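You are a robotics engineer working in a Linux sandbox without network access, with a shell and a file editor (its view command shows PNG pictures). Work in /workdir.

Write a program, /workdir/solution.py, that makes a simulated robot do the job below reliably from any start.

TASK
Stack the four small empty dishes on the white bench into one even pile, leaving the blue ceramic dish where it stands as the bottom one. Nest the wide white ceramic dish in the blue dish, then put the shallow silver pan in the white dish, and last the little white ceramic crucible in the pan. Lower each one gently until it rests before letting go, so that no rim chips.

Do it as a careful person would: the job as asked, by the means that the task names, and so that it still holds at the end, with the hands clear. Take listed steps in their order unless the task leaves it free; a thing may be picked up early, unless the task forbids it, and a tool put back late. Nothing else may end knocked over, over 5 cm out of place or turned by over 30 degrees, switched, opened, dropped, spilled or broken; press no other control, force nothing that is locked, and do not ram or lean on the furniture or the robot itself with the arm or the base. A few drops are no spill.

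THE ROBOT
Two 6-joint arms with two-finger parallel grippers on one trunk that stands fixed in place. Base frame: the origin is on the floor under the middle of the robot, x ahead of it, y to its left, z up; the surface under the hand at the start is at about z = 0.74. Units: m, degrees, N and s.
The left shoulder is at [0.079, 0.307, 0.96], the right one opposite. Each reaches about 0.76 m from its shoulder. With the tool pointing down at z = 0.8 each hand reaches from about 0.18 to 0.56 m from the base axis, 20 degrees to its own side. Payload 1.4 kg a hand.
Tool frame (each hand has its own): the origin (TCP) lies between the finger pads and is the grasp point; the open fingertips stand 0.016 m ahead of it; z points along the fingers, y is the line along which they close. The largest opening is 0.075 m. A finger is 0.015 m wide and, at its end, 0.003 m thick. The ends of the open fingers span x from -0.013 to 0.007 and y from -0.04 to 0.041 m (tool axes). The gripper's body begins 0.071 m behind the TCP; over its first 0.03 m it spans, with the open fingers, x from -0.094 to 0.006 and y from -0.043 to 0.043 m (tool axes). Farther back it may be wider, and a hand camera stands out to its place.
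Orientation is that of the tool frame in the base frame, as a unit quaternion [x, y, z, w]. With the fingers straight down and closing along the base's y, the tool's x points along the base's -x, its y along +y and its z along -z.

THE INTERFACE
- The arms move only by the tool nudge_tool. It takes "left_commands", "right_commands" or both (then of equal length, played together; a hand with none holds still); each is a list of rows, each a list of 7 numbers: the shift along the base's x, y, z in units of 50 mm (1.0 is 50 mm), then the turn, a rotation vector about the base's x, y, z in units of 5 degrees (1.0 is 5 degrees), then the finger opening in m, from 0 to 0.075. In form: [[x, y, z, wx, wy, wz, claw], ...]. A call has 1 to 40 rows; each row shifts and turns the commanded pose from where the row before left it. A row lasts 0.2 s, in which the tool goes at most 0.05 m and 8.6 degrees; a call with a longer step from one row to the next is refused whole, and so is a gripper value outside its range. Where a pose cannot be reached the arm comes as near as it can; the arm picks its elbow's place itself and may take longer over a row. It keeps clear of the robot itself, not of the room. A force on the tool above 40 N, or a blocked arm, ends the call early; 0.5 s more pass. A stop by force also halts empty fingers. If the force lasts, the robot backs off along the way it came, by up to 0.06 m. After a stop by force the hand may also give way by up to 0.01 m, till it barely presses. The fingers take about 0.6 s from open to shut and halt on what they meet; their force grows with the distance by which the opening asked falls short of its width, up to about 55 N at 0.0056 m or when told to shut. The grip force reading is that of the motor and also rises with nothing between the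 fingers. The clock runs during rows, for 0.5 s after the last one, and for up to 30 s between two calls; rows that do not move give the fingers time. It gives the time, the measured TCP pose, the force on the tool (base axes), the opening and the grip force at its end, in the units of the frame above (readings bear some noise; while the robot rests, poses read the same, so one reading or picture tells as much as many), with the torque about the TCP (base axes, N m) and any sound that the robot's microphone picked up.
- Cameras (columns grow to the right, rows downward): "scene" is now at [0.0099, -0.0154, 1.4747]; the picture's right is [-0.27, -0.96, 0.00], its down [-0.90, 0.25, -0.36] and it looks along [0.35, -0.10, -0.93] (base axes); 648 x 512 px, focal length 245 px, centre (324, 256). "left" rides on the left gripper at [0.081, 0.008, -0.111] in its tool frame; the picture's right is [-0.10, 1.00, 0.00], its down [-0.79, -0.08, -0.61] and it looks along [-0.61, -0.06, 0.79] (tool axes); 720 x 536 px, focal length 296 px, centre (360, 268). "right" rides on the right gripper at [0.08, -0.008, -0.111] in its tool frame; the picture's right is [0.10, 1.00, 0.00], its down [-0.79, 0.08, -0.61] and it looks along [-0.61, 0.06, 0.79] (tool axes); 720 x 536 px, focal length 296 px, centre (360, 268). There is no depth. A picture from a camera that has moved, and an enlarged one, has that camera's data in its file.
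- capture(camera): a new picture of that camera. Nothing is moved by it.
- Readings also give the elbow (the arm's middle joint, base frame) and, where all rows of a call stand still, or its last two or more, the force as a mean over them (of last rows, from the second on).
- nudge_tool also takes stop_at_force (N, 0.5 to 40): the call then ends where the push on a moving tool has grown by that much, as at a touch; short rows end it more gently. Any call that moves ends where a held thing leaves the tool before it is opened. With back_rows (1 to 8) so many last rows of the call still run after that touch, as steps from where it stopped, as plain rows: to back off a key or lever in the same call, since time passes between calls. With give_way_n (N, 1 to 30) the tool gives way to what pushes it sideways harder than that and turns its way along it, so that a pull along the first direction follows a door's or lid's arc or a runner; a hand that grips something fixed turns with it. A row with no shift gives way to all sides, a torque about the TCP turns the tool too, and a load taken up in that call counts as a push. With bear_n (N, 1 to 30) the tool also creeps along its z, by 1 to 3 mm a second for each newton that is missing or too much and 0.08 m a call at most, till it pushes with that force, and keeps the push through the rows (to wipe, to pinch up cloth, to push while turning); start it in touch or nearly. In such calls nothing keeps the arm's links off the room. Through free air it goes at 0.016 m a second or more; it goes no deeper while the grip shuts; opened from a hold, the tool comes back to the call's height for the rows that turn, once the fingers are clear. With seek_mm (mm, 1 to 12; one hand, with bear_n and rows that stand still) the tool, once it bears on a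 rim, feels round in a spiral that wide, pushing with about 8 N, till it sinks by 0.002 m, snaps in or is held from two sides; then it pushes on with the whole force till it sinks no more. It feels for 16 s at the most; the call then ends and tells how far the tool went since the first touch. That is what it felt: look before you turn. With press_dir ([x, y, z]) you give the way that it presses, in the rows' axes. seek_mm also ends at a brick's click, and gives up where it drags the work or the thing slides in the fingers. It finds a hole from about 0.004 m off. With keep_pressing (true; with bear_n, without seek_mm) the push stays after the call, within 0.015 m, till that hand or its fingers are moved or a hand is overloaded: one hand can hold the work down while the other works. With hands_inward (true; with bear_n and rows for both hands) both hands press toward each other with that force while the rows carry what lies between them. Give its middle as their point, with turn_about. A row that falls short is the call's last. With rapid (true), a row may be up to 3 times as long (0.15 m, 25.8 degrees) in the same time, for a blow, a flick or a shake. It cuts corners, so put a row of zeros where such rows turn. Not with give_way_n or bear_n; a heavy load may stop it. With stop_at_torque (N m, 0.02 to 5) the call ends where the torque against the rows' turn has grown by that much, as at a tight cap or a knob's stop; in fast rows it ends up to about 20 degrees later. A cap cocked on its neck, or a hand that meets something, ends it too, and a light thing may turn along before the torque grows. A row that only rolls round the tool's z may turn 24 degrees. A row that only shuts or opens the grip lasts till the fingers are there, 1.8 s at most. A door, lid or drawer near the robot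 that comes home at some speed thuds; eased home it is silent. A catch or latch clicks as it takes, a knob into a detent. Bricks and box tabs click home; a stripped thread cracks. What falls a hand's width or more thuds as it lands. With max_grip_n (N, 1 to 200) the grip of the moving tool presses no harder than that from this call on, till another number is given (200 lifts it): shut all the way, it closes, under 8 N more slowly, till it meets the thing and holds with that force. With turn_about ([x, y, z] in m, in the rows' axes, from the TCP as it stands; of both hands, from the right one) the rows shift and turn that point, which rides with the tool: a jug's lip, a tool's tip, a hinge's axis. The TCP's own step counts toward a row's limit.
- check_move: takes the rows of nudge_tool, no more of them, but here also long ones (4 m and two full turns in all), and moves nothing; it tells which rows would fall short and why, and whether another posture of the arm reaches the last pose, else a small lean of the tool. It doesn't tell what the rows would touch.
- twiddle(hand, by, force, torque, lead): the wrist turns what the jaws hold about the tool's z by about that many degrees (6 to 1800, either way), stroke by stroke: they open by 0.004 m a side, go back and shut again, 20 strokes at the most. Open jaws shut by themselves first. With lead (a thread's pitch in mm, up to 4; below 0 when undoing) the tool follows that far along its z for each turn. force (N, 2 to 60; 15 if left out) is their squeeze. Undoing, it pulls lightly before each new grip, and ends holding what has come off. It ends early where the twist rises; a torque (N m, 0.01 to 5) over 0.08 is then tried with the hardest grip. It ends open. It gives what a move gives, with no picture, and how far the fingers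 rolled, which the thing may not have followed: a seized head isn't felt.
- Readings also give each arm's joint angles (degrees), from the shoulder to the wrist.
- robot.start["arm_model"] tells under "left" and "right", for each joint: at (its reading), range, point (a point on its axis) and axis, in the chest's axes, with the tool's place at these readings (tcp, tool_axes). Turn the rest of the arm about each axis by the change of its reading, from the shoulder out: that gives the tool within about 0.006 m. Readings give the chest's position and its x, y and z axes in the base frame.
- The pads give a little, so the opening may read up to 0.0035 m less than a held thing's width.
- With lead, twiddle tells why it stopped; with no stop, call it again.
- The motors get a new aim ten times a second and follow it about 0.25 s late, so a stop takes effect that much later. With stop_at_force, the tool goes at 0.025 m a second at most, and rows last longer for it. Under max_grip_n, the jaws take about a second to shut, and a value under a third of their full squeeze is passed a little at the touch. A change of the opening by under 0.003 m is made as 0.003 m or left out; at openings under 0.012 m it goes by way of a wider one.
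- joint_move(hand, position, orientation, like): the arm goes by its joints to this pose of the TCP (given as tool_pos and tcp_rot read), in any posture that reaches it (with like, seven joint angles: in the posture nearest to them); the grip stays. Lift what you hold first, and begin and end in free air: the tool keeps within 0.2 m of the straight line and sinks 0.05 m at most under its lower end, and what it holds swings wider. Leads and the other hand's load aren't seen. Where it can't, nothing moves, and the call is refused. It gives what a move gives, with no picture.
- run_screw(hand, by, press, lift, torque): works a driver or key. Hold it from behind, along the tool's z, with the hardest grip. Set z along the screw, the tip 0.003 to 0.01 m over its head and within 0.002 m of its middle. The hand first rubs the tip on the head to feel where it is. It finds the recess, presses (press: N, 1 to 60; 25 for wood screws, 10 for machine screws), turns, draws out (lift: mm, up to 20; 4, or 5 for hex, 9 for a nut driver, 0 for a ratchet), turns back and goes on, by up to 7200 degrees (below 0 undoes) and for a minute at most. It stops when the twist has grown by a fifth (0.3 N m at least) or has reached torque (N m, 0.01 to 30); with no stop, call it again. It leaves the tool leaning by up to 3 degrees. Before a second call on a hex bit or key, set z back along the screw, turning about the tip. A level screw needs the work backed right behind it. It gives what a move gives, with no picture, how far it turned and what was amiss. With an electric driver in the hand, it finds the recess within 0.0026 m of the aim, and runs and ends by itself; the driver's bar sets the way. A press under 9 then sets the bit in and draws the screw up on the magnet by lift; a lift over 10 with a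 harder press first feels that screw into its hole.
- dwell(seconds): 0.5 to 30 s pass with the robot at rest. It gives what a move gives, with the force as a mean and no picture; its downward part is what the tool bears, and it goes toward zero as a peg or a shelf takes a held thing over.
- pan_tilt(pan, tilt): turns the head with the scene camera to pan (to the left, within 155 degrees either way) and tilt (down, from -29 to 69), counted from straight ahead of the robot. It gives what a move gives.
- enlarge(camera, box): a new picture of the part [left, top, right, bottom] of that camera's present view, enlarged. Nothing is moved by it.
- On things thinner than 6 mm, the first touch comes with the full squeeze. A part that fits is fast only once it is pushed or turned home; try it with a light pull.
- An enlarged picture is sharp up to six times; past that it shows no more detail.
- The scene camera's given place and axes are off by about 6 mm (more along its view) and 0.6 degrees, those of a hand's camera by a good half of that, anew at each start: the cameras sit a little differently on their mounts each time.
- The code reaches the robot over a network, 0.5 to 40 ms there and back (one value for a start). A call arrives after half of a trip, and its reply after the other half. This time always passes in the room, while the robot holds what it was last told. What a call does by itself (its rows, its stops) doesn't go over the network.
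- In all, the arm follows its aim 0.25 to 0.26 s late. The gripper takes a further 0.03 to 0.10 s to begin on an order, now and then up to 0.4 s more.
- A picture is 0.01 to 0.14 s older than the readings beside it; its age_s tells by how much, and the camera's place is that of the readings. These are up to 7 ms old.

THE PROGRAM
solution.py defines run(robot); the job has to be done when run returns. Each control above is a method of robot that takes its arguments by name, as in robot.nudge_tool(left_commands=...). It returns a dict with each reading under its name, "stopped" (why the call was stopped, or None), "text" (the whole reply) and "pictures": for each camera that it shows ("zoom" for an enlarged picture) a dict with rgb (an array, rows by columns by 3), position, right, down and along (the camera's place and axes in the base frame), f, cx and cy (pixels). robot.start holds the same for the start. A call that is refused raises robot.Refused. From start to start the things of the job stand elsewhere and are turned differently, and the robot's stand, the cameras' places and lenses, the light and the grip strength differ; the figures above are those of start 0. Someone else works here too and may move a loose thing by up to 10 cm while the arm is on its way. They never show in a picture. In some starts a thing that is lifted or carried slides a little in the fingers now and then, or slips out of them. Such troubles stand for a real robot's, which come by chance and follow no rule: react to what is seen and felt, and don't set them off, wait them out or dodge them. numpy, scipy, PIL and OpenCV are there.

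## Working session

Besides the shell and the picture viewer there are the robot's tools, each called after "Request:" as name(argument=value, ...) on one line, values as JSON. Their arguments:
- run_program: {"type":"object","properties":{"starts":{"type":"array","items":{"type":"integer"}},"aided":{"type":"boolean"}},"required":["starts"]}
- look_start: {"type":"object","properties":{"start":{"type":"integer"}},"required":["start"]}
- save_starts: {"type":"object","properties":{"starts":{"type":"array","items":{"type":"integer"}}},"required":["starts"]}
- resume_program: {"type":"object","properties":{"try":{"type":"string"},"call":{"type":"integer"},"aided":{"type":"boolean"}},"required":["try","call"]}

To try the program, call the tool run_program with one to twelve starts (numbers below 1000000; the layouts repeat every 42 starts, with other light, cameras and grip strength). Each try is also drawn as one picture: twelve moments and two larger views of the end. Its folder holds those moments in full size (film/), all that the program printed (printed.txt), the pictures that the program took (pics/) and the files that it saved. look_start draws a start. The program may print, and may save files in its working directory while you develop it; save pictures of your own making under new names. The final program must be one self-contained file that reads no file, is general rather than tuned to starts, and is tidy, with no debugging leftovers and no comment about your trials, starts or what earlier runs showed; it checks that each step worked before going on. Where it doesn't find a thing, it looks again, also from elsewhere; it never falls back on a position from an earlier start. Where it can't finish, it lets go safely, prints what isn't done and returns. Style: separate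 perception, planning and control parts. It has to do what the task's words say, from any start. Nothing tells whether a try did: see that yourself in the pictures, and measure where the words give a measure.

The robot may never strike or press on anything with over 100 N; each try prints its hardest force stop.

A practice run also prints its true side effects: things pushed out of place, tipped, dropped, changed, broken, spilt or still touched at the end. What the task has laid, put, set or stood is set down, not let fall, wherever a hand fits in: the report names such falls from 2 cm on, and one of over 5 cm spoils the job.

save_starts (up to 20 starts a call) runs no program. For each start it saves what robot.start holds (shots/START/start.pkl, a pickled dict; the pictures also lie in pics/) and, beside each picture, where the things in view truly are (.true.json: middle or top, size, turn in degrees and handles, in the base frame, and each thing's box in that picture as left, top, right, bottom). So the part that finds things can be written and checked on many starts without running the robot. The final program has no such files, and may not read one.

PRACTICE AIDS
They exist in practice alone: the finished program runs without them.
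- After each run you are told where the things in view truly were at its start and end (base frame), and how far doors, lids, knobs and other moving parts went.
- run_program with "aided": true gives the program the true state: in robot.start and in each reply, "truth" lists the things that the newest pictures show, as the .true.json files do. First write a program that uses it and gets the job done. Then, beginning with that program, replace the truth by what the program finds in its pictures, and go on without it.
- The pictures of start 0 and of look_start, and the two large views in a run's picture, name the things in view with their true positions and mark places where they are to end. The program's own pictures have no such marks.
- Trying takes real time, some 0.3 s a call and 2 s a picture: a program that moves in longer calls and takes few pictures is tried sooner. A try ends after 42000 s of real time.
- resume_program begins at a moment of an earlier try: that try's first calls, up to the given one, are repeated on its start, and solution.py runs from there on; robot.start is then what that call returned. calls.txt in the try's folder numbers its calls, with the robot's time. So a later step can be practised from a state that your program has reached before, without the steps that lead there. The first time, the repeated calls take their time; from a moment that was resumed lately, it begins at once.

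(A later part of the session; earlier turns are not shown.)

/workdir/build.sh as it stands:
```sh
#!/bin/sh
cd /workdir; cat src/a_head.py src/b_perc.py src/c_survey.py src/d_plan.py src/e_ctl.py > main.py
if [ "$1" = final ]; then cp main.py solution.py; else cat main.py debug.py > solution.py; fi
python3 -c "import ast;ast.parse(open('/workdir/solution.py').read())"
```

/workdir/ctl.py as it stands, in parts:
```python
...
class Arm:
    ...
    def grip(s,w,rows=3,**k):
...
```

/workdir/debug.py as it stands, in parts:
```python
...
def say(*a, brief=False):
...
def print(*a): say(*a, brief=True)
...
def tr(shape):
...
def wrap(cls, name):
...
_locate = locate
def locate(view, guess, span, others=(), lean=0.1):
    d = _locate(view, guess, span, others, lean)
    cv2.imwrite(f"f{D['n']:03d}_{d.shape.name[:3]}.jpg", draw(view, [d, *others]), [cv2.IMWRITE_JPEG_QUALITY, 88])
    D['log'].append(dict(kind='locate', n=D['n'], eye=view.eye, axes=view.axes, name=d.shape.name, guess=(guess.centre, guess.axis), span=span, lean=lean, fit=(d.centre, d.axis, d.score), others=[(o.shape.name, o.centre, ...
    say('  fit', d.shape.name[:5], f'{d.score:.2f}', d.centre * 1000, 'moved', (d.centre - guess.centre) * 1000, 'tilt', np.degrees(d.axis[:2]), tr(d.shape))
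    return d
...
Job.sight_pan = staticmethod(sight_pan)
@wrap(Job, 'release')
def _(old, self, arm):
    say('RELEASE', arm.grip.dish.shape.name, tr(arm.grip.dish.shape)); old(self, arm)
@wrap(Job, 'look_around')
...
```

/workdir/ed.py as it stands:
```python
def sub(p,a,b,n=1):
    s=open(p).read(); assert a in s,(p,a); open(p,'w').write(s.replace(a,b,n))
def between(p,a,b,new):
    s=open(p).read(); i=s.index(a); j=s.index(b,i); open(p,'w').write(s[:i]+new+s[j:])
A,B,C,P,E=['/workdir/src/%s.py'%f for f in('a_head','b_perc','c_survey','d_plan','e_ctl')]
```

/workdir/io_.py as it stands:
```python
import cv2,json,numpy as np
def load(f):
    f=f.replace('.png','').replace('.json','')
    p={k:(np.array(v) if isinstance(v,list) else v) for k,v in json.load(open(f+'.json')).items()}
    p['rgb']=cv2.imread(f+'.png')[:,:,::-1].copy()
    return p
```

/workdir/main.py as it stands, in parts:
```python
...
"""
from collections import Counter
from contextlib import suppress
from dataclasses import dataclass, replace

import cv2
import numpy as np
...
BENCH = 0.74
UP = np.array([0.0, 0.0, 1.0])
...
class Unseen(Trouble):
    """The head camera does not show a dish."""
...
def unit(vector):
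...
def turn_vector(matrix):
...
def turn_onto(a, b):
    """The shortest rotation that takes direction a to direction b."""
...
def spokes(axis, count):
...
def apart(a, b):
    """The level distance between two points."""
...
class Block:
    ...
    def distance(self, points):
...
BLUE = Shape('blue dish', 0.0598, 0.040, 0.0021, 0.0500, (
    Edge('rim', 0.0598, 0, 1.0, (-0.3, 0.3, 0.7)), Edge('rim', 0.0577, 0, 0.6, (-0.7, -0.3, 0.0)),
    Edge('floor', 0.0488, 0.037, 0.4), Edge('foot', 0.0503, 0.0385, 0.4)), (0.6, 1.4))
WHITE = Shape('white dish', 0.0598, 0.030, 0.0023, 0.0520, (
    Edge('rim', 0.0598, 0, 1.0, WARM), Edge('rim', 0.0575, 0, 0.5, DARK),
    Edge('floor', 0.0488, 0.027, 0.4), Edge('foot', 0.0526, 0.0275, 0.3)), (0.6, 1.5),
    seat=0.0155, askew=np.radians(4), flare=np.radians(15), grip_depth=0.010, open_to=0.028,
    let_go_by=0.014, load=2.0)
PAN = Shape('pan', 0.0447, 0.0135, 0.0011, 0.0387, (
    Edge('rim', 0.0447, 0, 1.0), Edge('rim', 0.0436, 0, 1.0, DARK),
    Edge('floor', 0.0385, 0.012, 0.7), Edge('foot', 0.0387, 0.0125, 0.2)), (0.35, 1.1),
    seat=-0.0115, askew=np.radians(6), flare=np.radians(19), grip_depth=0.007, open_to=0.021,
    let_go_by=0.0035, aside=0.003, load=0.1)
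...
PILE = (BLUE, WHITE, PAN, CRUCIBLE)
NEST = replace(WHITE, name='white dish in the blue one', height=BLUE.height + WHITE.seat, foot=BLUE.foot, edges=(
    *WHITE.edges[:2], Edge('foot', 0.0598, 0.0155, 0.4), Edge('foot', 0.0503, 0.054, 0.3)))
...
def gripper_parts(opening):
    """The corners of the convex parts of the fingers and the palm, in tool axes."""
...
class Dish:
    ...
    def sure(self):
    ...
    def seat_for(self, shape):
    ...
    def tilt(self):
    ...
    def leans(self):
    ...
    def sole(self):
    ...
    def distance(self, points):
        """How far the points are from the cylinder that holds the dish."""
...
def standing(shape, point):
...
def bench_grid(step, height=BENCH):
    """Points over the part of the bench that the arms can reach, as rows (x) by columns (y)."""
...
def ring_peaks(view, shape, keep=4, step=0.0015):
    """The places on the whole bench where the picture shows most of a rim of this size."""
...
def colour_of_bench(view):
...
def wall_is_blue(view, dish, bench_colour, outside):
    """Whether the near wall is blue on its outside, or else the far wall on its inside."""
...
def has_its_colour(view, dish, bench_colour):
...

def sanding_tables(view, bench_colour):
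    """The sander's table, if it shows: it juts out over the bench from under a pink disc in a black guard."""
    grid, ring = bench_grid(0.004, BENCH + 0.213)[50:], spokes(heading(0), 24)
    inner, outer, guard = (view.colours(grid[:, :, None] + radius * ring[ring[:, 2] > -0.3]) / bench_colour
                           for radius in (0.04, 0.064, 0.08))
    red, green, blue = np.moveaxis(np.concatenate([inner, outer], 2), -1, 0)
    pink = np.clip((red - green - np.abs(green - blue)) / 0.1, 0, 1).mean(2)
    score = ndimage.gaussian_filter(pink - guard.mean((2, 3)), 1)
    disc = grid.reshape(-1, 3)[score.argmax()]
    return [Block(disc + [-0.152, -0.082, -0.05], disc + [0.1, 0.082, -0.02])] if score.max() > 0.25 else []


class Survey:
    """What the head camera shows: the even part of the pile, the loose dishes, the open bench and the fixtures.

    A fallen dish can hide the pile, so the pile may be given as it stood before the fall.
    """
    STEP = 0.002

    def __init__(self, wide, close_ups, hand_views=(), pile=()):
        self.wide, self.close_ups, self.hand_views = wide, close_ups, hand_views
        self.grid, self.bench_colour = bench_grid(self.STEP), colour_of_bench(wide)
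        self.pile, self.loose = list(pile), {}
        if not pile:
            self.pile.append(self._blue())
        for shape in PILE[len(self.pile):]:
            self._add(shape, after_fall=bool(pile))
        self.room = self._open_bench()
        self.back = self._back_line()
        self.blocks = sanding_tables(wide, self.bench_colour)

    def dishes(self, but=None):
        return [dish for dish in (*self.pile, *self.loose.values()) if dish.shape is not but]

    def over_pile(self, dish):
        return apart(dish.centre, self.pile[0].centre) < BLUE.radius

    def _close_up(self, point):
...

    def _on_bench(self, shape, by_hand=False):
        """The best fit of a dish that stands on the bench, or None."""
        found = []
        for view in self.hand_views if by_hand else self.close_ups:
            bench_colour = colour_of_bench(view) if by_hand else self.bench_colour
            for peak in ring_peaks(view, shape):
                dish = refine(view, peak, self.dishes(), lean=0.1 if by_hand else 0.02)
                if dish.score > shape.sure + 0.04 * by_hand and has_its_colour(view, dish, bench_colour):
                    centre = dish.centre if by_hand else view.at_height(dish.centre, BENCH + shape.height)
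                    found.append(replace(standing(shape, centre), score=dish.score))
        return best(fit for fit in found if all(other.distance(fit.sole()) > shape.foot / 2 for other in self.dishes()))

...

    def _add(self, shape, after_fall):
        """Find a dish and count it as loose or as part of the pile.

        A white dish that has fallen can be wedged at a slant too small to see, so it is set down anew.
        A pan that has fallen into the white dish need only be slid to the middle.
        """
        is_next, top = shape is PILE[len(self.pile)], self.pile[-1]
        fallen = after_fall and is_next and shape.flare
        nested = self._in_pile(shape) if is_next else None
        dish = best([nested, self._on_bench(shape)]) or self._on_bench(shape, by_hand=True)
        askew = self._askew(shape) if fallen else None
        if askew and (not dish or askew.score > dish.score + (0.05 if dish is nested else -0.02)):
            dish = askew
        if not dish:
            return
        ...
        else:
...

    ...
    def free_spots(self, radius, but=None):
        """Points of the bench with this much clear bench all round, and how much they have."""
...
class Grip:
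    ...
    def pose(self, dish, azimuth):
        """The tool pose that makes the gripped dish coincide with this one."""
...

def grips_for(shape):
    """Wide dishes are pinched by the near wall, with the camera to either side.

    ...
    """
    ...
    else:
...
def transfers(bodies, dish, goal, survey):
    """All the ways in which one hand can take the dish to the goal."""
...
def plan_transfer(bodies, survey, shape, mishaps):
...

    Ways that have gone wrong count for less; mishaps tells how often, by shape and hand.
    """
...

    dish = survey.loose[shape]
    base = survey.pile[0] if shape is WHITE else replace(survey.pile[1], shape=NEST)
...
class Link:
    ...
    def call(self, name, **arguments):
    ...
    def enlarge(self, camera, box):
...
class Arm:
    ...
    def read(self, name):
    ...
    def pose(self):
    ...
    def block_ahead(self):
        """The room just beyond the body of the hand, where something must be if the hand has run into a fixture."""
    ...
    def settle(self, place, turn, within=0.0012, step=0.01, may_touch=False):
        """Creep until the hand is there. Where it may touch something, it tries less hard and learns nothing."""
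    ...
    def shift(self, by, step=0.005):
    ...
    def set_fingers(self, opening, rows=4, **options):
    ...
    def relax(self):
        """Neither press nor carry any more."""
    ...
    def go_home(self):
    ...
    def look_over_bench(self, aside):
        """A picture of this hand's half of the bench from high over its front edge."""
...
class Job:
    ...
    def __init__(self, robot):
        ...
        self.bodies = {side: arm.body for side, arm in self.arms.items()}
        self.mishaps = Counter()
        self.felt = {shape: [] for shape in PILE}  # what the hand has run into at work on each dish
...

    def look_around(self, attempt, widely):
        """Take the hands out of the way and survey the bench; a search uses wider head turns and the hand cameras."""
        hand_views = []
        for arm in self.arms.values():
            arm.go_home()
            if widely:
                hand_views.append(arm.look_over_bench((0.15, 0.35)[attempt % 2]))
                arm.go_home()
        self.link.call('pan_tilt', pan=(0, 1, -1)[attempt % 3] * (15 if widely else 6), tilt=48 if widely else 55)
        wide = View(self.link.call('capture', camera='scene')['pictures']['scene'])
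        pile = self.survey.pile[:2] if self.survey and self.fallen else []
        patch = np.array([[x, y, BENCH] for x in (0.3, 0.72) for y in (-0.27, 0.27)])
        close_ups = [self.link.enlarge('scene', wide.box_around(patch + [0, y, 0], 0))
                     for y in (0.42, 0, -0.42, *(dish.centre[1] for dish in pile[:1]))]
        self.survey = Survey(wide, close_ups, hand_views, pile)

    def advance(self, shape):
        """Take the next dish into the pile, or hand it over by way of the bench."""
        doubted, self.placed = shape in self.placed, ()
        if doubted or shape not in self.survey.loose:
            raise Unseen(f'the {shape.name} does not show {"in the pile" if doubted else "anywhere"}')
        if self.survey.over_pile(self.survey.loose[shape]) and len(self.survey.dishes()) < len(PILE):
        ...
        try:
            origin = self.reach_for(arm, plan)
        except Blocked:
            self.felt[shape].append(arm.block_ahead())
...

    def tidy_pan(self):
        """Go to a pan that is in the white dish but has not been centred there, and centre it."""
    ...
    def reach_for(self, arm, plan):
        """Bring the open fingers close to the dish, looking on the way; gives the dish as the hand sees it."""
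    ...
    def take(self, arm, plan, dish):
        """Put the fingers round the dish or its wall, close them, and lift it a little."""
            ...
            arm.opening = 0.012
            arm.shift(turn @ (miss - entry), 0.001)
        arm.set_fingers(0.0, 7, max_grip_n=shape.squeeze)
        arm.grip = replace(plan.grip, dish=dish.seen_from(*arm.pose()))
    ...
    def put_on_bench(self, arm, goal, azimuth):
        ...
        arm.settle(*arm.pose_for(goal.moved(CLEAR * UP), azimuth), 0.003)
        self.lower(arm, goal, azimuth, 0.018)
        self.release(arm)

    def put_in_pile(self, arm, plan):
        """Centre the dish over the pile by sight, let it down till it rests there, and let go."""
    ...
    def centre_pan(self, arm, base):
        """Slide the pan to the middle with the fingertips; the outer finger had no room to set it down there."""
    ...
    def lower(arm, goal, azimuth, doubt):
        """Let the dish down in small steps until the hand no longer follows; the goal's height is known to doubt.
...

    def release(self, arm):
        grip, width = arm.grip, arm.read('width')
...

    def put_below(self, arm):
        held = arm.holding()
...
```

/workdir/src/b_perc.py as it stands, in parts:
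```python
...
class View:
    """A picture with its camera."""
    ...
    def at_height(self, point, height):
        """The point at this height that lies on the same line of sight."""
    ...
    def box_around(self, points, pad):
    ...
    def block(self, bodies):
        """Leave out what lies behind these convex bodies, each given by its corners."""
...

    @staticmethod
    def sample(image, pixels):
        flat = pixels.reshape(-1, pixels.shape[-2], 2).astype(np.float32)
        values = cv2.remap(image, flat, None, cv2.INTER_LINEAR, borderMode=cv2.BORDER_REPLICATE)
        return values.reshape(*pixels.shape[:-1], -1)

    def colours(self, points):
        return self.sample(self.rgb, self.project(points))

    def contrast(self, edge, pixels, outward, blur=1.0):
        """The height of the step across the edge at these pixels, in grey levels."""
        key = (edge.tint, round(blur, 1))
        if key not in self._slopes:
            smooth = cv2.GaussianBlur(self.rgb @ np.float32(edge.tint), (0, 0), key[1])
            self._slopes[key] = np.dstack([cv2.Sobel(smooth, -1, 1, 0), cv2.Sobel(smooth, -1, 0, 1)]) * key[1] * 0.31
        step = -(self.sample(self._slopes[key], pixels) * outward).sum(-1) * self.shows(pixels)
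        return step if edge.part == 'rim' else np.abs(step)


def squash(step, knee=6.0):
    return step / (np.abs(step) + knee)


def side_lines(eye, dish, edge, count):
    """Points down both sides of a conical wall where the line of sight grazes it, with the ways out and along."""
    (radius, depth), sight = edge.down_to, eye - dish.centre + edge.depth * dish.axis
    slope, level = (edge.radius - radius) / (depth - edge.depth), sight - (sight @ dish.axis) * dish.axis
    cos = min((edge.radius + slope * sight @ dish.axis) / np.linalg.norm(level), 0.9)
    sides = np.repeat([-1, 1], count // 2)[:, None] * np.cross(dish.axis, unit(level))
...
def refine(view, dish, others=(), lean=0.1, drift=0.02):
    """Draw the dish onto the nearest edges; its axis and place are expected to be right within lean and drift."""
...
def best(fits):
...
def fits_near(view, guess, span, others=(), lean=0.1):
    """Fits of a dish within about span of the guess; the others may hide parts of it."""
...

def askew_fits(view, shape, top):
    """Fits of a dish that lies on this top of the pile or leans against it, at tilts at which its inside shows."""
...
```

```bash
cd /workdir && PYTHONPATH=/workdir python3 - <<'E'
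from ed import *
# --- search: nearness preference shared
between(B,"def locate(","def askew_fits(",'''def likeliest(fits, guess, span):
    return max(fits, key=lambda dish: dish.score - 0.04 * (np.linalg.norm(dish.centre - guess.centre) / span) ** 2)


def locate(view, guess, span, others=(), lean=0.1):
    return likeliest(fits_near(view, guess, span, others, lean), guess, span)


def search(view, guess, span):
    """Like locate, for a camera that may be turned by some degrees: a weak fit is also tried from tilted guesses.

    However the camera is turned, it stays as high over the plane of the rim; a fit that denies this loses score.
    """
    def rated(fit):
        doubt = abs((view.eye - fit.centre) @ fit.axis - (view.eye - guess.centre) @ guess.axis)
        return replace(fit, score=fit.score - 5 * max(doubt - 0.025, 0))

    fits = fits_near(view, guess, span)
    if likeliest(map(rated, fits), guess, span).score < guess.shape.sure + 0.06:
        for way in spokes(guess.axis, 4):
            fits += fits_near(view, replace(guess, axis=unit(guess.axis + 0.1 * way)), span)
    return likeliest(map(rated, fits), guess, span)


''')
# --- planning: mishaps by hand and grip
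sub(A,"from collections import Counter\n","")
sub(A,"from dataclasses import dataclass, replace\n","from dataclasses import dataclass, replace\nfrom functools import cache\n")
sub(P,"def grips_for(shape):","@cache\ndef grips_for(shape):")
between(P,"    Ways that have gone wrong count","    dish = survey.loose[shape]",'''    The mishaps are transfers that have gone wrong; their hand counts for less, and more so with the same grip.
    """
    def rated(way):
        shares = [0.65 if failed.grip is way.grip else 0.85 for failed in mishaps
                  if failed.side == way.side and failed.dish.shape is shape]
        return replace(way, merit=way.merit * np.prod(shares))

    def best_of(start, end):
        return max(map(rated, transfers(bodies, start, end, survey)), key=lambda way: way.merit, default=None)

''')
sub(E,"self.mishaps = Counter()","self.mishaps = []")
between(E,"        try:\n            origin = self.reach_for(arm, plan)","    def tidy_pan(",'''        origin = None
        try:
            origin = self.reach_for(arm, plan)
            self.take(arm, plan, origin)
            self.fallen = False
            if plan.base is None:
                return self.put_on_bench(arm, plan.goal, plan.put_from)
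            base = self.put_in_pile(arm, plan)
            self.placed = PILE[:PILE.index(shape) + 1]
            if shape is PAN:
                self.centre_pan(arm, base)
                self.pan_centred = True
        except Trouble as trouble:
            self.mishaps.append(plan)
            if isinstance(trouble, Blocked):
                self.felt[shape].append(arm.block_ahead())
            if origin:
                self.give_up(arm, plan, origin)
            raise

''')
sub(E,"""            arm.shift(turn @ (miss - entry), 0.001)
""","""            arm.settle(place + turn @ (miss - entry), turn, 0.003, 0.001, may_touch=True)
""")
between(E,"    def release(self, arm):","    def put_below(",'''    @staticmethod
    def release(arm, shape):
        """Open the fingers, if they are shut, by just enough, and draw them back along their length."""
        if arm.opening == 0:
            width = arm.read('width')
            with suppress(Trouble):
                arm.relax()
            for more in (0, 0.004, 0.008):
                arm.set_fingers(min(width + shape.let_go_by + more, 0.075), 5)
                if arm.read('grip_force') < 2:
                    break
        arm.shift(-0.035 * arm.pose()[1][:, 2], 0.004)

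    def give_up(self, arm, plan, origin):
        """Free the hand: what it has lifted is set down where it came from, else on a free spot, else right below."""
        shape, spots = origin.shape, self.survey.free_spots(origin.shape.radius + 0.02, but=origin.shape)[0]
        spots = [standing(shape, spot) for spot in spots[np.argsort(apart(spots, origin.centre - [0.1, 0, 0]))[:1]]]
        for goal in (*([] if self.survey.over_pile(plan.dish) or origin.leans() else [origin]), *spots, None):
            if arm.grip is None or arm.read('width') < 0.0008:
                break
            with suppress(Trouble):
                if goal is None:
                    return self.put_below(arm)
                arm.shift(0.015 * UP)
                return self.put_on_bench(arm, goal, plan.take_from)
        self.release(arm, shape)

''')
sub(E,"""        self.lower(arm, goal, azimuth, 0.018)
        self.release(arm)""","""        self.lower(arm, goal, azimuth, 0.018)
        self.release(arm, goal.shape)""")
sub(E,"""                self.release(arm)
                return base""","""                self.release(arm, shape)
                return base""")
sub(E,"""doubt)
        self.release(arm)""","""doubt)
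        self.release(arm, held.shape)""")
s=open('/workdir/debug.py').read()
s=s.replace("""@wrap(Job, 'release')
def _(old, self, arm):
    say('RELEASE', arm.grip.dish.shape.name, tr(arm.grip.dish.shape)); old(self, arm)""","""_rl = Job.release
def release(arm, shape):
    say('RELEASE', shape.name, tr(shape)); _rl(arm, shape)
Job.release = staticmethod(release)""")
open('/workdir/debug.py','w').write(s)

# --- survey by hand
sub(C,"def sanding_tables(",'''def levelled(view):
    """The view of a hand, turned so that the plainest wide dish in it stands flat."""
    fits = (refine(view, peak) for shape in (BLUE, WHITE, NEST, PAN) for peak in ring_peaks(view, shape, keep=2))
    dish = best(fit for fit in fits if fit.sure() and not fit.leans())
    if dish:
        view.axes = view.axes @ turn_onto(dish.axis, UP).T
    return view


def sanding_tables(''')
between(C,"class Survey:","        for shape in PILE[len(self.pile):]:",'''class Survey:
    """What the cameras show: the even part of the pile, the loose dishes, the open bench and the fixtures.

    The hands' views count where the head's close-ups show nothing. A fallen dish can
    hide the pile, so the pile may be given as it stood before the fall.
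    """
    STEP = 0.002

    def __init__(self, wide, close_ups, hand_views=(), pile=()):
        self.wide, self.close_ups, self.hand_views = wide, close_ups, list(map(levelled, hand_views))
        self.grid, self.bench_colour = bench_grid(self.STEP), colour_of_bench(wide)
        self.pile, self.loose = list(pile), {}
        if pile:
            self.pile_view = self._close_up(pile[0].centre)
        else:
            blue, self.pile_view = self._blue()
            self.pile.append(blue)
''')
between(C,"    def _on_bench(","    def _add(",'''    def _bench_in(self, view):
        return colour_of_bench(view) if view in self.hand_views else self.bench_colour

    def _on_bench(self, shape, views):
        """The best fit of a dish that stands on the bench, or None."""
        found = []
        for view in views:
            by_hand = view in self.hand_views
            for peak in ring_peaks(view, shape):
                dish = refine(view, peak, self.dishes(), lean=0.1 if by_hand else 0.02)
                if dish.score > shape.sure + 0.04 * by_hand and has_its_colour(view, dish, self._bench_in(view)):
                    centre = view.at_height(dish.centre, BENCH + shape.height)
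                    found.append(replace(standing(shape, centre), score=dish.score))
        return best(fit for fit in found if all(other.distance(fit.sole()) > shape.foot / 2 for other in self.dishes()))

    def _in_pile(self, shape):
        """The fit of a dish in the top of the pile, or None."""
        seat, view = self.pile[-1].seat_for(shape), self.pile_view
        dish = locate(view, seat, 0.012 if shape is PAN else 0.024, self.pile[1:], lean=0.05)
        if not (dish.sure() and has_its_colour(view, dish, self._bench_in(view))):
            return None
        return replace(dish, centre=view.at_height(dish.centre, seat.centre[2]))

    def _askew(self, shape):
        """The fit of a dish that lies on the pile or leans against it, as high as it must be to rest so; or None."""
        top, view = self.pile[-1], self.pile_view
        dish = best(fit for fit in askew_fits(view, shape, top) if has_its_colour(view, fit, self.bench_colour))
        if not (dish and dish.score > shape.sure + 0.04 and (dish.leans() or self.over_pile(dish))):
            return None
        dip = shape.foot * np.sin(dish.tilt())
        lowest = max(top.centre[2] - 1.4 * dip, top.sole()[2]) if self.over_pile(dish) else BENCH
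        return replace(dish, centre=view.at_height(dish.centre, lowest + dip + shape.height * dish.axis[2]))

    def _blue_under(self, white, view):
        """The blue dish, if its wall shows under the white dish; else None."""
        blue = replace(standing(BLUE, view.at_height(white.centre, BENCH + NEST.height)), score=white.score)
        return blue if wall_is_blue(view, blue, self._bench_in(view), True) else None

    def _blue(self):
        """The blue dish, bare or with the white one in it, and the view that shows it best."""
        blue = self._on_bench(BLUE, self.close_ups)
        if not blue and (white := self._on_bench(WHITE, self.close_ups)):
            blue = self._blue_under(white, self._close_up(white.centre))
        if blue:
            return blue, self._close_up(blue.centre)
        views = {}
        for view in self.hand_views:
            nest = self._on_bench(NEST, [view])
            views[self._on_bench(BLUE, [view]) or nest and self._blue_under(nest, view)] = view
        if not (blue := best(views)):
            raise Unseen('the blue dish is not in sight')
        return blue, views[blue]

''')
sub(C,"self._on_bench(shape)]) or self._on_bench(shape, by_hand=True)","self._on_bench(shape, self.close_ups)]) or self._on_bench(shape, self.hand_views)")
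between(E,"    def look_around(","    def advance(",'''    def look_around(self, attempt, widely):
        """Take the hands out of the way and survey the bench.

        A search turns the head farther. The hand cameras help in it, and where glare washes out the head's picture.
        """
        for arm in self.arms.values():
            arm.go_home()
        self.link.call('pan_tilt', pan=(0, 1, -1)[attempt % 3] * (15 if widely else 6), tilt=48 if widely else 55)
        wide = View(self.link.call('capture', camera='scene')['pictures']['scene'])
        pile = self.survey.pile[:2] if self.survey and self.fallen else []
        patch = np.array([[x, y, BENCH] for x in (0.3, 0.72) for y in (-0.27, 0.27)])
        close_ups = [self.link.enlarge('scene', wide.box_around(patch + [0, y, 0], 0))
                     for y in (0.42, 0, -0.42, *(dish.centre[1] for dish in pile[:1]))]
        hand_views = []
        if widely or colour_of_bench(wide).min() > 252:
            for arm in self.arms.values():
                hand_views += [arm.look_over_bench(aside) for aside in (0.35, 0.15)]
                arm.go_home()
        self.survey = Survey(wide, close_ups, hand_views, pile)

''')
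E
./build.sh; cat > t41.py <<'E'
# surveys with hand views on an old run (hand views before the head picture)
from t9 import *
import pickle
run=sys.argv[1]; st=pickle.load(open('shots/63/start.pkl','rb'))
L=pickle.load(open(f'runs/{run}/log.pkl','rb')); ens=[e for e in L if e['kind']=='call' and e['name']=='enlarge']; fs=sorted(glob.glob(f'runs/{run}/pics/*_zoom.png'))
F={e['n']:(e['args']['camera'],f) for e,f in zip(ens,fs)}; sc=sorted(glob.glob(f'runs/{run}/pics/*_scene.png'))[1:]
ns=[e['n'] for e in L if e['kind']=='call' and e['name']=='capture']
def hand(side,f):
    v=View(load(f)); l=View(st['pictures'][side]); P=np.array(st[side+'_tool_pos']); R=Rotation.from_quat(st[side+'_tcp_rot']).as_matrix()
    eye,axes=(l.eye-P)@R,l.axes@R; turn=v.axes.T@axes; v.block(v.eye-turn@eye+gripper_parts(.02)@turn.T); return v
for n,f in zip(ns,sc):
    hv=[hand(*F[k]) for k in range(n-9,n) if k in F and F[k][0]!='scene']
    if len(hv)!=2: continue
    w=View(load(f)); cs=[View(load(F[n+k][1])) for k in(1,2,3)]; a0=[v.axes.copy() for v in hv]
    try: S=Survey(w,cs,hv)
    except Trouble as e: print(n,e); continue
    print(n,colour_of_bench(w),'pile',len(S.pile),' '.join(f'{d.shape.name[:3]} {d.score:.2f} {np.round(d.centre[:2]*1e3)} t{np.degrees(d.tilt()):.0f}' for d in S.dishes()),'lev',[np.round(np.degrees(turn_vector(v.axes.T@a)),1) for v,a in zip(hv,a0)],len(S.blocks))
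cv2.imwrite('v/a.png',np.vstack([np.uint8(np.clip(S.room*2500,0,255))[::-1,::-1],w.colours(S.grid).mean(2).astype(np.uint8)[::-1,::-1]]))
E
python3 t41.py 034_start63; python3 t41.py 034_start59; python3 t41.py 034_start63 >/dev/null
```

```text
15 [254.73 254.81 254.79] pile 1 blu 0.55 [ 461. -157.] t0 whi 0.48 [ 447. -167.] t1 pan 0.47 [ 459. -322.] t0 cru 0.55 [490. 190.] t0 lev [array([-0.3,  1.2,  0. ]), array([-0.5,  0.1,  0. ])] 1
74 [254.88 254.86 254.85] pile 2 blu 0.55 [ 451. -162.] t0 whi 0.51 [ 451. -162.] t0 pan 0.44 [ 618. -258.] t0 cru 0.56 [481. 193.] t0 lev [array([-0.5,  2.3,  0. ]), array([-0.4,  1.2, -0. ])] 1
86 [254.8  254.82 254.82] pile 2 blu 0.57 [ 487. -152.] t0 whi 0.50 [ 487. -152.] t0 pan 0.49 [ 487. -320.] t0 cru 0.55 [464. 188.] t0 lev [array([ 1.2,  2.4, -0. ]), array([-1.3, -0.4,  0. ])] 1
97 [254.81 254.82 254.82] pile 2 blu 0.56 [ 451. -163.] t0 whi 0.52 [ 451. -163.] t0 pan 0.43 [ 687. -262.] t0 cru 0.56 [481. 193.] t0 lev [array([-0.4,  2.2, -0. ]), array([-0.6,  1.1, -0. ])] 1
109 [254.82 254.83 254.84] pile 2 blu 0.58 [ 488. -152.] t0 whi 0.51 [ 488. -152.] t0 pan 0.48 [ 457. -318.] t0 cru 0.55 [465. 189.] t0 lev [array([ 1.4,  2.3, -0. ]), array([-1.2, -0.5,  0. ])] 1
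120 [254.82 254.83 254.81] pile 2 blu 0.56 [ 451. -163.] t0 whi 0.52 [ 451. -163.] t0 pan 0.49 [ 465. -318.] t0 cru 0.56 [481. 193.] t0 lev [array([-0.5,  2.2, -0. ]), array([-0.5,  1.2, -0. ])] 1
132 [254.81 254.81 254.82] pile 2 blu 0.58 [ 472. -158.] t0 whi 0.54 [ 472. -158.] t0 pan 0.43 [ 616. -255.] t0 cru 0.53 [454. 189.] t0 lev [array([ 1.2,  2.4, -0. ]), array([-1.3, -0.4,  0. ])] 1
143 [254.82 254.86 254.84] pile 2 blu 0.56 [ 452. -161.] t0 whi 0.52 [ 452. -161.] t0 pan 0.43 [ 618. -258.] t0 cru 0.58 [484. 193.] t0 lev [array([-0.2,  1.8, -0. ]), array([-0.3,  1. , -0. ])] 1
67 [195.29 210.   215.22] pile 2 blu 0.56 [498.   8.] t0 whi 0.56 [498.   8.] t0 pan 0.70 [ 626. -151.] t0 cru 0.59 [576. 362.] t0 lev [array([ 1.1, -0.3, -0. ]), array([ 1.1, -0.3,  0. ])] 1
78 [194.94 209.52 214.75] pile 2 blu 0.56 [499.   8.] t0 whi 0.56 [499.   8.] t0 cru 0.60 [576. 362.] t0 lev [array([ 1.3, -0.1,  0. ]), array([ 1.3, -1.1, -0. ])] 1
90 [193.94 208.45 213.75] pile 2 blu 0.56 [501.   7.] t0 whi 0.56 [501.   7.] t0 cru 0.61 [578. 361.] t0 lev [array([ 0.1, -1.9,  0. ]), array([ 2.1, -0.1, -0. ])] 1
101 [195.91 210.49 215.79] pile 2 blu 0.56 [497.   9.] t0 whi 0.56 [497.   9.] t0 cru 0.59 [575. 363.] t0 lev [array([ 1.3, -0.3, -0. ]), array([ 1.7, -1.3,  0. ])] 1
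113 [195.   209.48 214.75] pile 2 blu 0.56 [499.   8.] t0 whi 0.56 [499.   8.] t0 cru 0.59 [576. 362.] t0 lev [array([ 0.6, -1.2, -0. ]), array([ 2.3, -0.3, -0. ])] 1
124 [193.94 208.55 213.75] pile 2 blu 0.56 [501.   7.] t0 whi 0.56 [501.   7.] t0 pan 0.42 [ 732. -255.] t0 cru 0.61 [578. 361.] t0 lev [array([ 1.3, -0.1,  0. ]), array([ 1.5, -1.1, -0. ])] 1
153 [193.92 208.47 213.71] pile 2 blu 0.57 [501.   7.] t0 whi 0.57 [501.   7.] t0 pan 0.42 [ 732. -255.] t0 cru 0.61 [578. 361.] t0 lev [array([ 0.3, -1.4, -0. ]), array([ 2.2, -0.1,  0. ])] 1
169 [195.05 209.57 214.8 ] pile 2 blu 0.56 [499.   8.] t0 whi 0.57 [499.   8.] t0 cru 0.58 [576. 362.] t0 lev [array([ 0.6, -1.2,  0. ]), array([ 2.3, -0.1,  0. ])] 1
181 [193.93 208.51 213.69] pile 2 blu 0.56 [501.   7.] t0 whi 0.56 [501.   7.] t0 cru 0.60 [578. 361.] t0 lev [array([ 1.3, -0.2,  0. ]), array([ 1.6, -1.3, -0. ])] 1
192 [195.83 210.55 215.81] pile 2 blu 0.56 [497.   9.] t0 whi 0.56 [497.   9.] t0 cru 0.60 [575. 363.] t0 lev [array([ 0.5, -1.4, -0. ]), array([ 2.3, -0.3, -0. ])] 1
204 [194.96 209.57 214.78] pile 2 blu 0.57 [499.   8.] t0 whi 0.57 [499.   8.] t0 pan 0.44 [ 431. -752.] t0 cru 0.59 [576. 362.] t0 lev [array([ 1.3, -0.2, -0. ]), array([ 1.2, -1. , -0. ])] 1
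```

View /workdir/v/a.png

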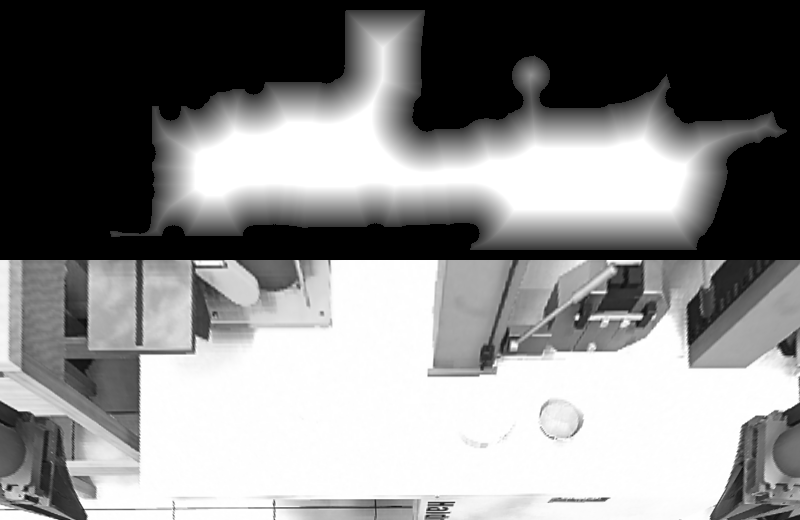

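```bash
cd /workdir && python3 - <<'E'
import glob,re,numpy as np
np.set_printoptions(precision=2,suppress=True,linewidth=200)
R={}
for f in sorted(glob.glob('runs/0[23]*/log.txt')):
    for l in open(f):
        m=re.match(r'\s*\d+     (blue|white|pan|cruci)\s+([\d.]+) \[([^\]]*)\] ([\d.]+) T\[([^\]]*)\] foot ([\d.]+)',l)
        if m and float(m.group(2))>0:
            c=np.array(m.group(3).split(),float); t=np.array(m.group(5).split(),float)
            R.setdefault((m.group(1),'bench' if float(m.group(6))<.745 else 'pile',bool(np.hypot(*(c-t)[:2])<40)),[]).append((float(m.group(2)),f[5:16]))
for k,v in sorted(R.items()): v=sorted(set(v)); print(k,len(v),v[:5] if k[2] else v[-5:])
E
cat >> t41.py <<'E'
for n,f in zip(ns,sc):
    hv=[hand(*F[k]) for k in range(n-9,n) if k in F and F[k][0]!='scene']
    if len(hv)!=2 or len(sys.argv)<3: continue
    S.hand_views=list(map(levelled,hv)); S.pile=[]; S.loose={}
    for v in hv:
        o=[S._on_bench(s,[v]) for s in(BLUE,NEST,WHITE,PAN)]
        print(n,[d and (round(d.score,2),*np.round(d.centre[:2]*1e3).astype(int).tolist()) for d in o],o[1] and bool(S._blue_under(o[1],v)))
E
python3 t41.py 034_start63 x | tail -16 | sed 's/np.float64//g'
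```

```text
('blue', 'bench', True) 95 [(0.43, '026_start32'), (0.47, '031_start10'), (0.49, '026_start8/'), (0.5, '026_start8/'), (0.55, '034_start63')]
('cruci', 'bench', True) 224 [(0.56, '023_start20'), (0.56, '023_start28'), (0.56, '034_start63'), (0.57, '026_start32'), (0.57, '033_start29')]
('cruci', 'pile', True) 69 [(0.65, '020_start25'), (0.65, '022_start29'), (0.65, '024_start30'), (0.65, '024_start32'), (0.66, '025_start52')]
('pan', 'bench', False) 11 [(0.44, '033_start29'), (0.44, '034_start59'), (0.44, '034_start63'), (0.46, '033_start29'), (0.47, '032_start12')]
('pan', 'bench', True) 169 [(0.44, '023_start20'), (0.45, '023_start20'), (0.46, '023_start20'), (0.47, '034_start63'), (0.48, '023_start20')]
('pan', 'pile', False) 1 [(0.45, '022_start29')]
('pan', 'pile', True) 176 [(0.48, '030_start10'), (0.49, '025_start52'), (0.49, '032_start29'), (0.49, '034_start56'), (0.5, '022_start29')]
('white', 'bench', True) 99 [(0.48, '026_start32'), (0.48, '031_start19'), (0.49, '026_start32'), (0.49, '034_start63'), (0.5, '024_start32')]
('white', 'pile', True) 208 [(0.43, '026_start10'), (0.44, '026_start10'), (0.47, '033_start29'), (0.48, '031_start19'), (0.48, '033_start29')]
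15 [((0.53), 514, -157), ((0.47), 496, -129), ((0.49), 524, 31), None] False
15 [((0.55), 461, -157), ((0.49), 447, -168), ((0.46), 473, 27), ((0.5), 475, -317)] False
74 [None, ((0.53), 504, -146), None, None] True
74 [None, ((0.55), 451, -162), ((0.52), 474, -143), ((0.48), 465, -317)] True
86 [None, ((0.57), 487, -152), ((0.5), 513, -183), None] True
86 [None, ((0.54), 473, -158), ((0.48), 495, -162), ((0.49), 487, -320)] True
97 [None, ((0.54), 503, -145), None, None] True
97 [None, ((0.56), 451, -163), ((0.53), 474, -144), ((0.49), 466, -318)] True
109 [None, ((0.58), 488, -152), ((0.51), 514, -182), None] True
109 [None, ((0.57), 472, -158), ((0.51), 496, -160), ((0.49), 487, -320)] True
120 [None, ((0.54), 503, -146), None, None] True
120 [None, ((0.56), 451, -163), ((0.52), 473, -144), ((0.49), 465, -318)] True
132 [None, ((0.57), 488, -152), ((0.5), 514, -183), None] True
132 [None, ((0.58), 472, -158), ((0.52), 496, -160), ((0.5), 486, -319)] True
143 [None, ((0.55), 504, -144), None, None] True
143 [None, ((0.56), 452, -161), ((0.51), 475, -143), ((0.5), 466, -317)] True
```

```bash
cd /workdir && PYTHONPATH=/workdir python3 - <<'E'
from ed import *
between(C,"    def _on_bench(","    def _askew(",'''    def _on_bench(self, shape, views):
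        """The best fit of a dish that stands on the bench, or None; a hand's view counts for less from afar."""
        found = []
        for view in views:
            by_hand = view in self.hand_views
            for peak in ring_peaks(view, shape):
                dish = refine(view, peak, self.dishes(), lean=0.1 if by_hand else 0.02)
                if dish.score > shape.sure + 0.03 * by_hand and has_its_colour(view, dish, self._bench_in(view)):
                    centre = view.at_height(dish.centre, BENCH + shape.height)
                    doubt = 0.3 * (apart(centre, view.eye) - 0.2) if by_hand else 0.0
                    found.append(replace(standing(shape, centre), score=dish.score - doubt))
        return best(fit for fit in found if all(other.distance(fit.sole()) > shape.foot / 2 for other in self.dishes()))

    def _in_pile(self, shape):
        """The fit of a dish in the top of the pile, or None."""
        seat, view = self.pile[-1].seat_for(shape), self.pile_view
        if shape is WHITE and wall_is_blue(view, self.pile[0], self._bench_in(view), False):
            return None
        dish = locate(view, seat, 0.012 if shape is PAN else 0.024, self.pile[1:], lean=0.05)
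        if not (dish.sure() and has_its_colour(view, dish, self._bench_in(view))):
            return None
        return replace(dish, centre=view.at_height(dish.centre, seat.centre[2]))

''')
sub(C,"self._on_bench(shape, self.close_ups)]) or self._on_bench(shape, self.hand_views)","self._on_bench(shape, self.close_ups + self.hand_views)])")
sub(C,"The hands' views count where the head's close-ups show nothing. A fallen dish can\n    hide the pile, so the pile may be given as it stood before the fall.","A fallen dish can hide the pile, so the pile may be given as it stood before the fall.")
sub(E,"colour_of_bench(wide).min() > 252","colour_of_bench(wide).mean() > 250")
sub(E,"[arm.look_over_bench(aside) for aside in (0.35, 0.15)]","[arm.look_over_bench(aside - attempt % 2 * 0.1) for aside in (0.35, 0.15)]")
E
./build.sh; python3 t41.py 034_start63 | cut -c1-170; OMP_NUM_THREADS=1 python3 t25.py 024,025
```

```text
15 [254.73 254.81 254.79] pile 1 blu 0.52 [ 461. -157.] t0 whi 0.41 [524.  31.] t0 pan 0.48 [ 475. -317.] t0 cru 0.52 [490. 190.] t0 lev [array([-0.3,  1.2,  0. ]), array
74 [254.88 254.86 254.85] pile 2 blu 0.52 [ 451. -162.] t0 whi 0.51 [ 451. -162.] t0 pan 0.47 [ 465. -317.] t0 cru 0.52 [481. 193.] t0 lev [array([-0.5,  2.3,  0. ]), arr
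86 [254.8  254.82 254.82] pile 2 blu 0.53 [ 473. -158.] t0 whi 0.50 [ 472. -158.] t0 pan 0.45 [ 487. -320.] t0 cru 0.54 [464. 188.] t0 lev [array([ 1.2,  2.4, -0. ]), arr
97 [254.81 254.82 254.82] pile 2 blu 0.53 [ 451. -163.] t0 whi 0.52 [ 451. -163.] t0 pan 0.48 [ 466. -318.] t0 cru 0.53 [481. 193.] t0 lev [array([-0.4,  2.2, -0. ]), arr
109 [254.82 254.83 254.84] pile 2 blu 0.55 [ 472. -158.] t0 whi 0.52 [ 472. -158.] t0 pan 0.48 [ 457. -318.] t0 cru 0.53 [465. 189.] t0 lev [array([ 1.4,  2.3, -0. ]), ar
120 [254.82 254.83 254.81] pile 2 blu 0.53 [ 451. -163.] t0 whi 0.52 [ 451. -163.] t0 pan 0.48 [ 465. -318.] t0 cru 0.53 [481. 193.] t0 lev [array([-0.5,  2.2, -0. ]), ar
132 [254.81 254.81 254.82] pile 2 blu 0.57 [ 472. -158.] t0 whi 0.54 [ 472. -158.] t0 pan 0.47 [ 486. -319.] t0 cru 0.46 [454. 189.] t0 lev [array([ 1.2,  2.4, -0. ]), ar
143 [254.82 254.86 254.84] pile 2 blu 0.53 [ 452. -161.] t0 whi 0.52 [ 452. -161.] t0 pan 0.48 [ 466. -317.] t0 cru 0.54 [484. 193.] t0 lev [array([-0.2,  1.8, -0. ]), ar
113 surveys
white dish [0.51 0.53 0.54 0.54 0.55 0.56 0.56 0.56]
pan [0.49 0.53 0.53 0.54 0.55 0.55 0.55 0.55]
crucible [0.65 0.65 0.66 0.67 0.67 0.67 0.67 0.67]
```

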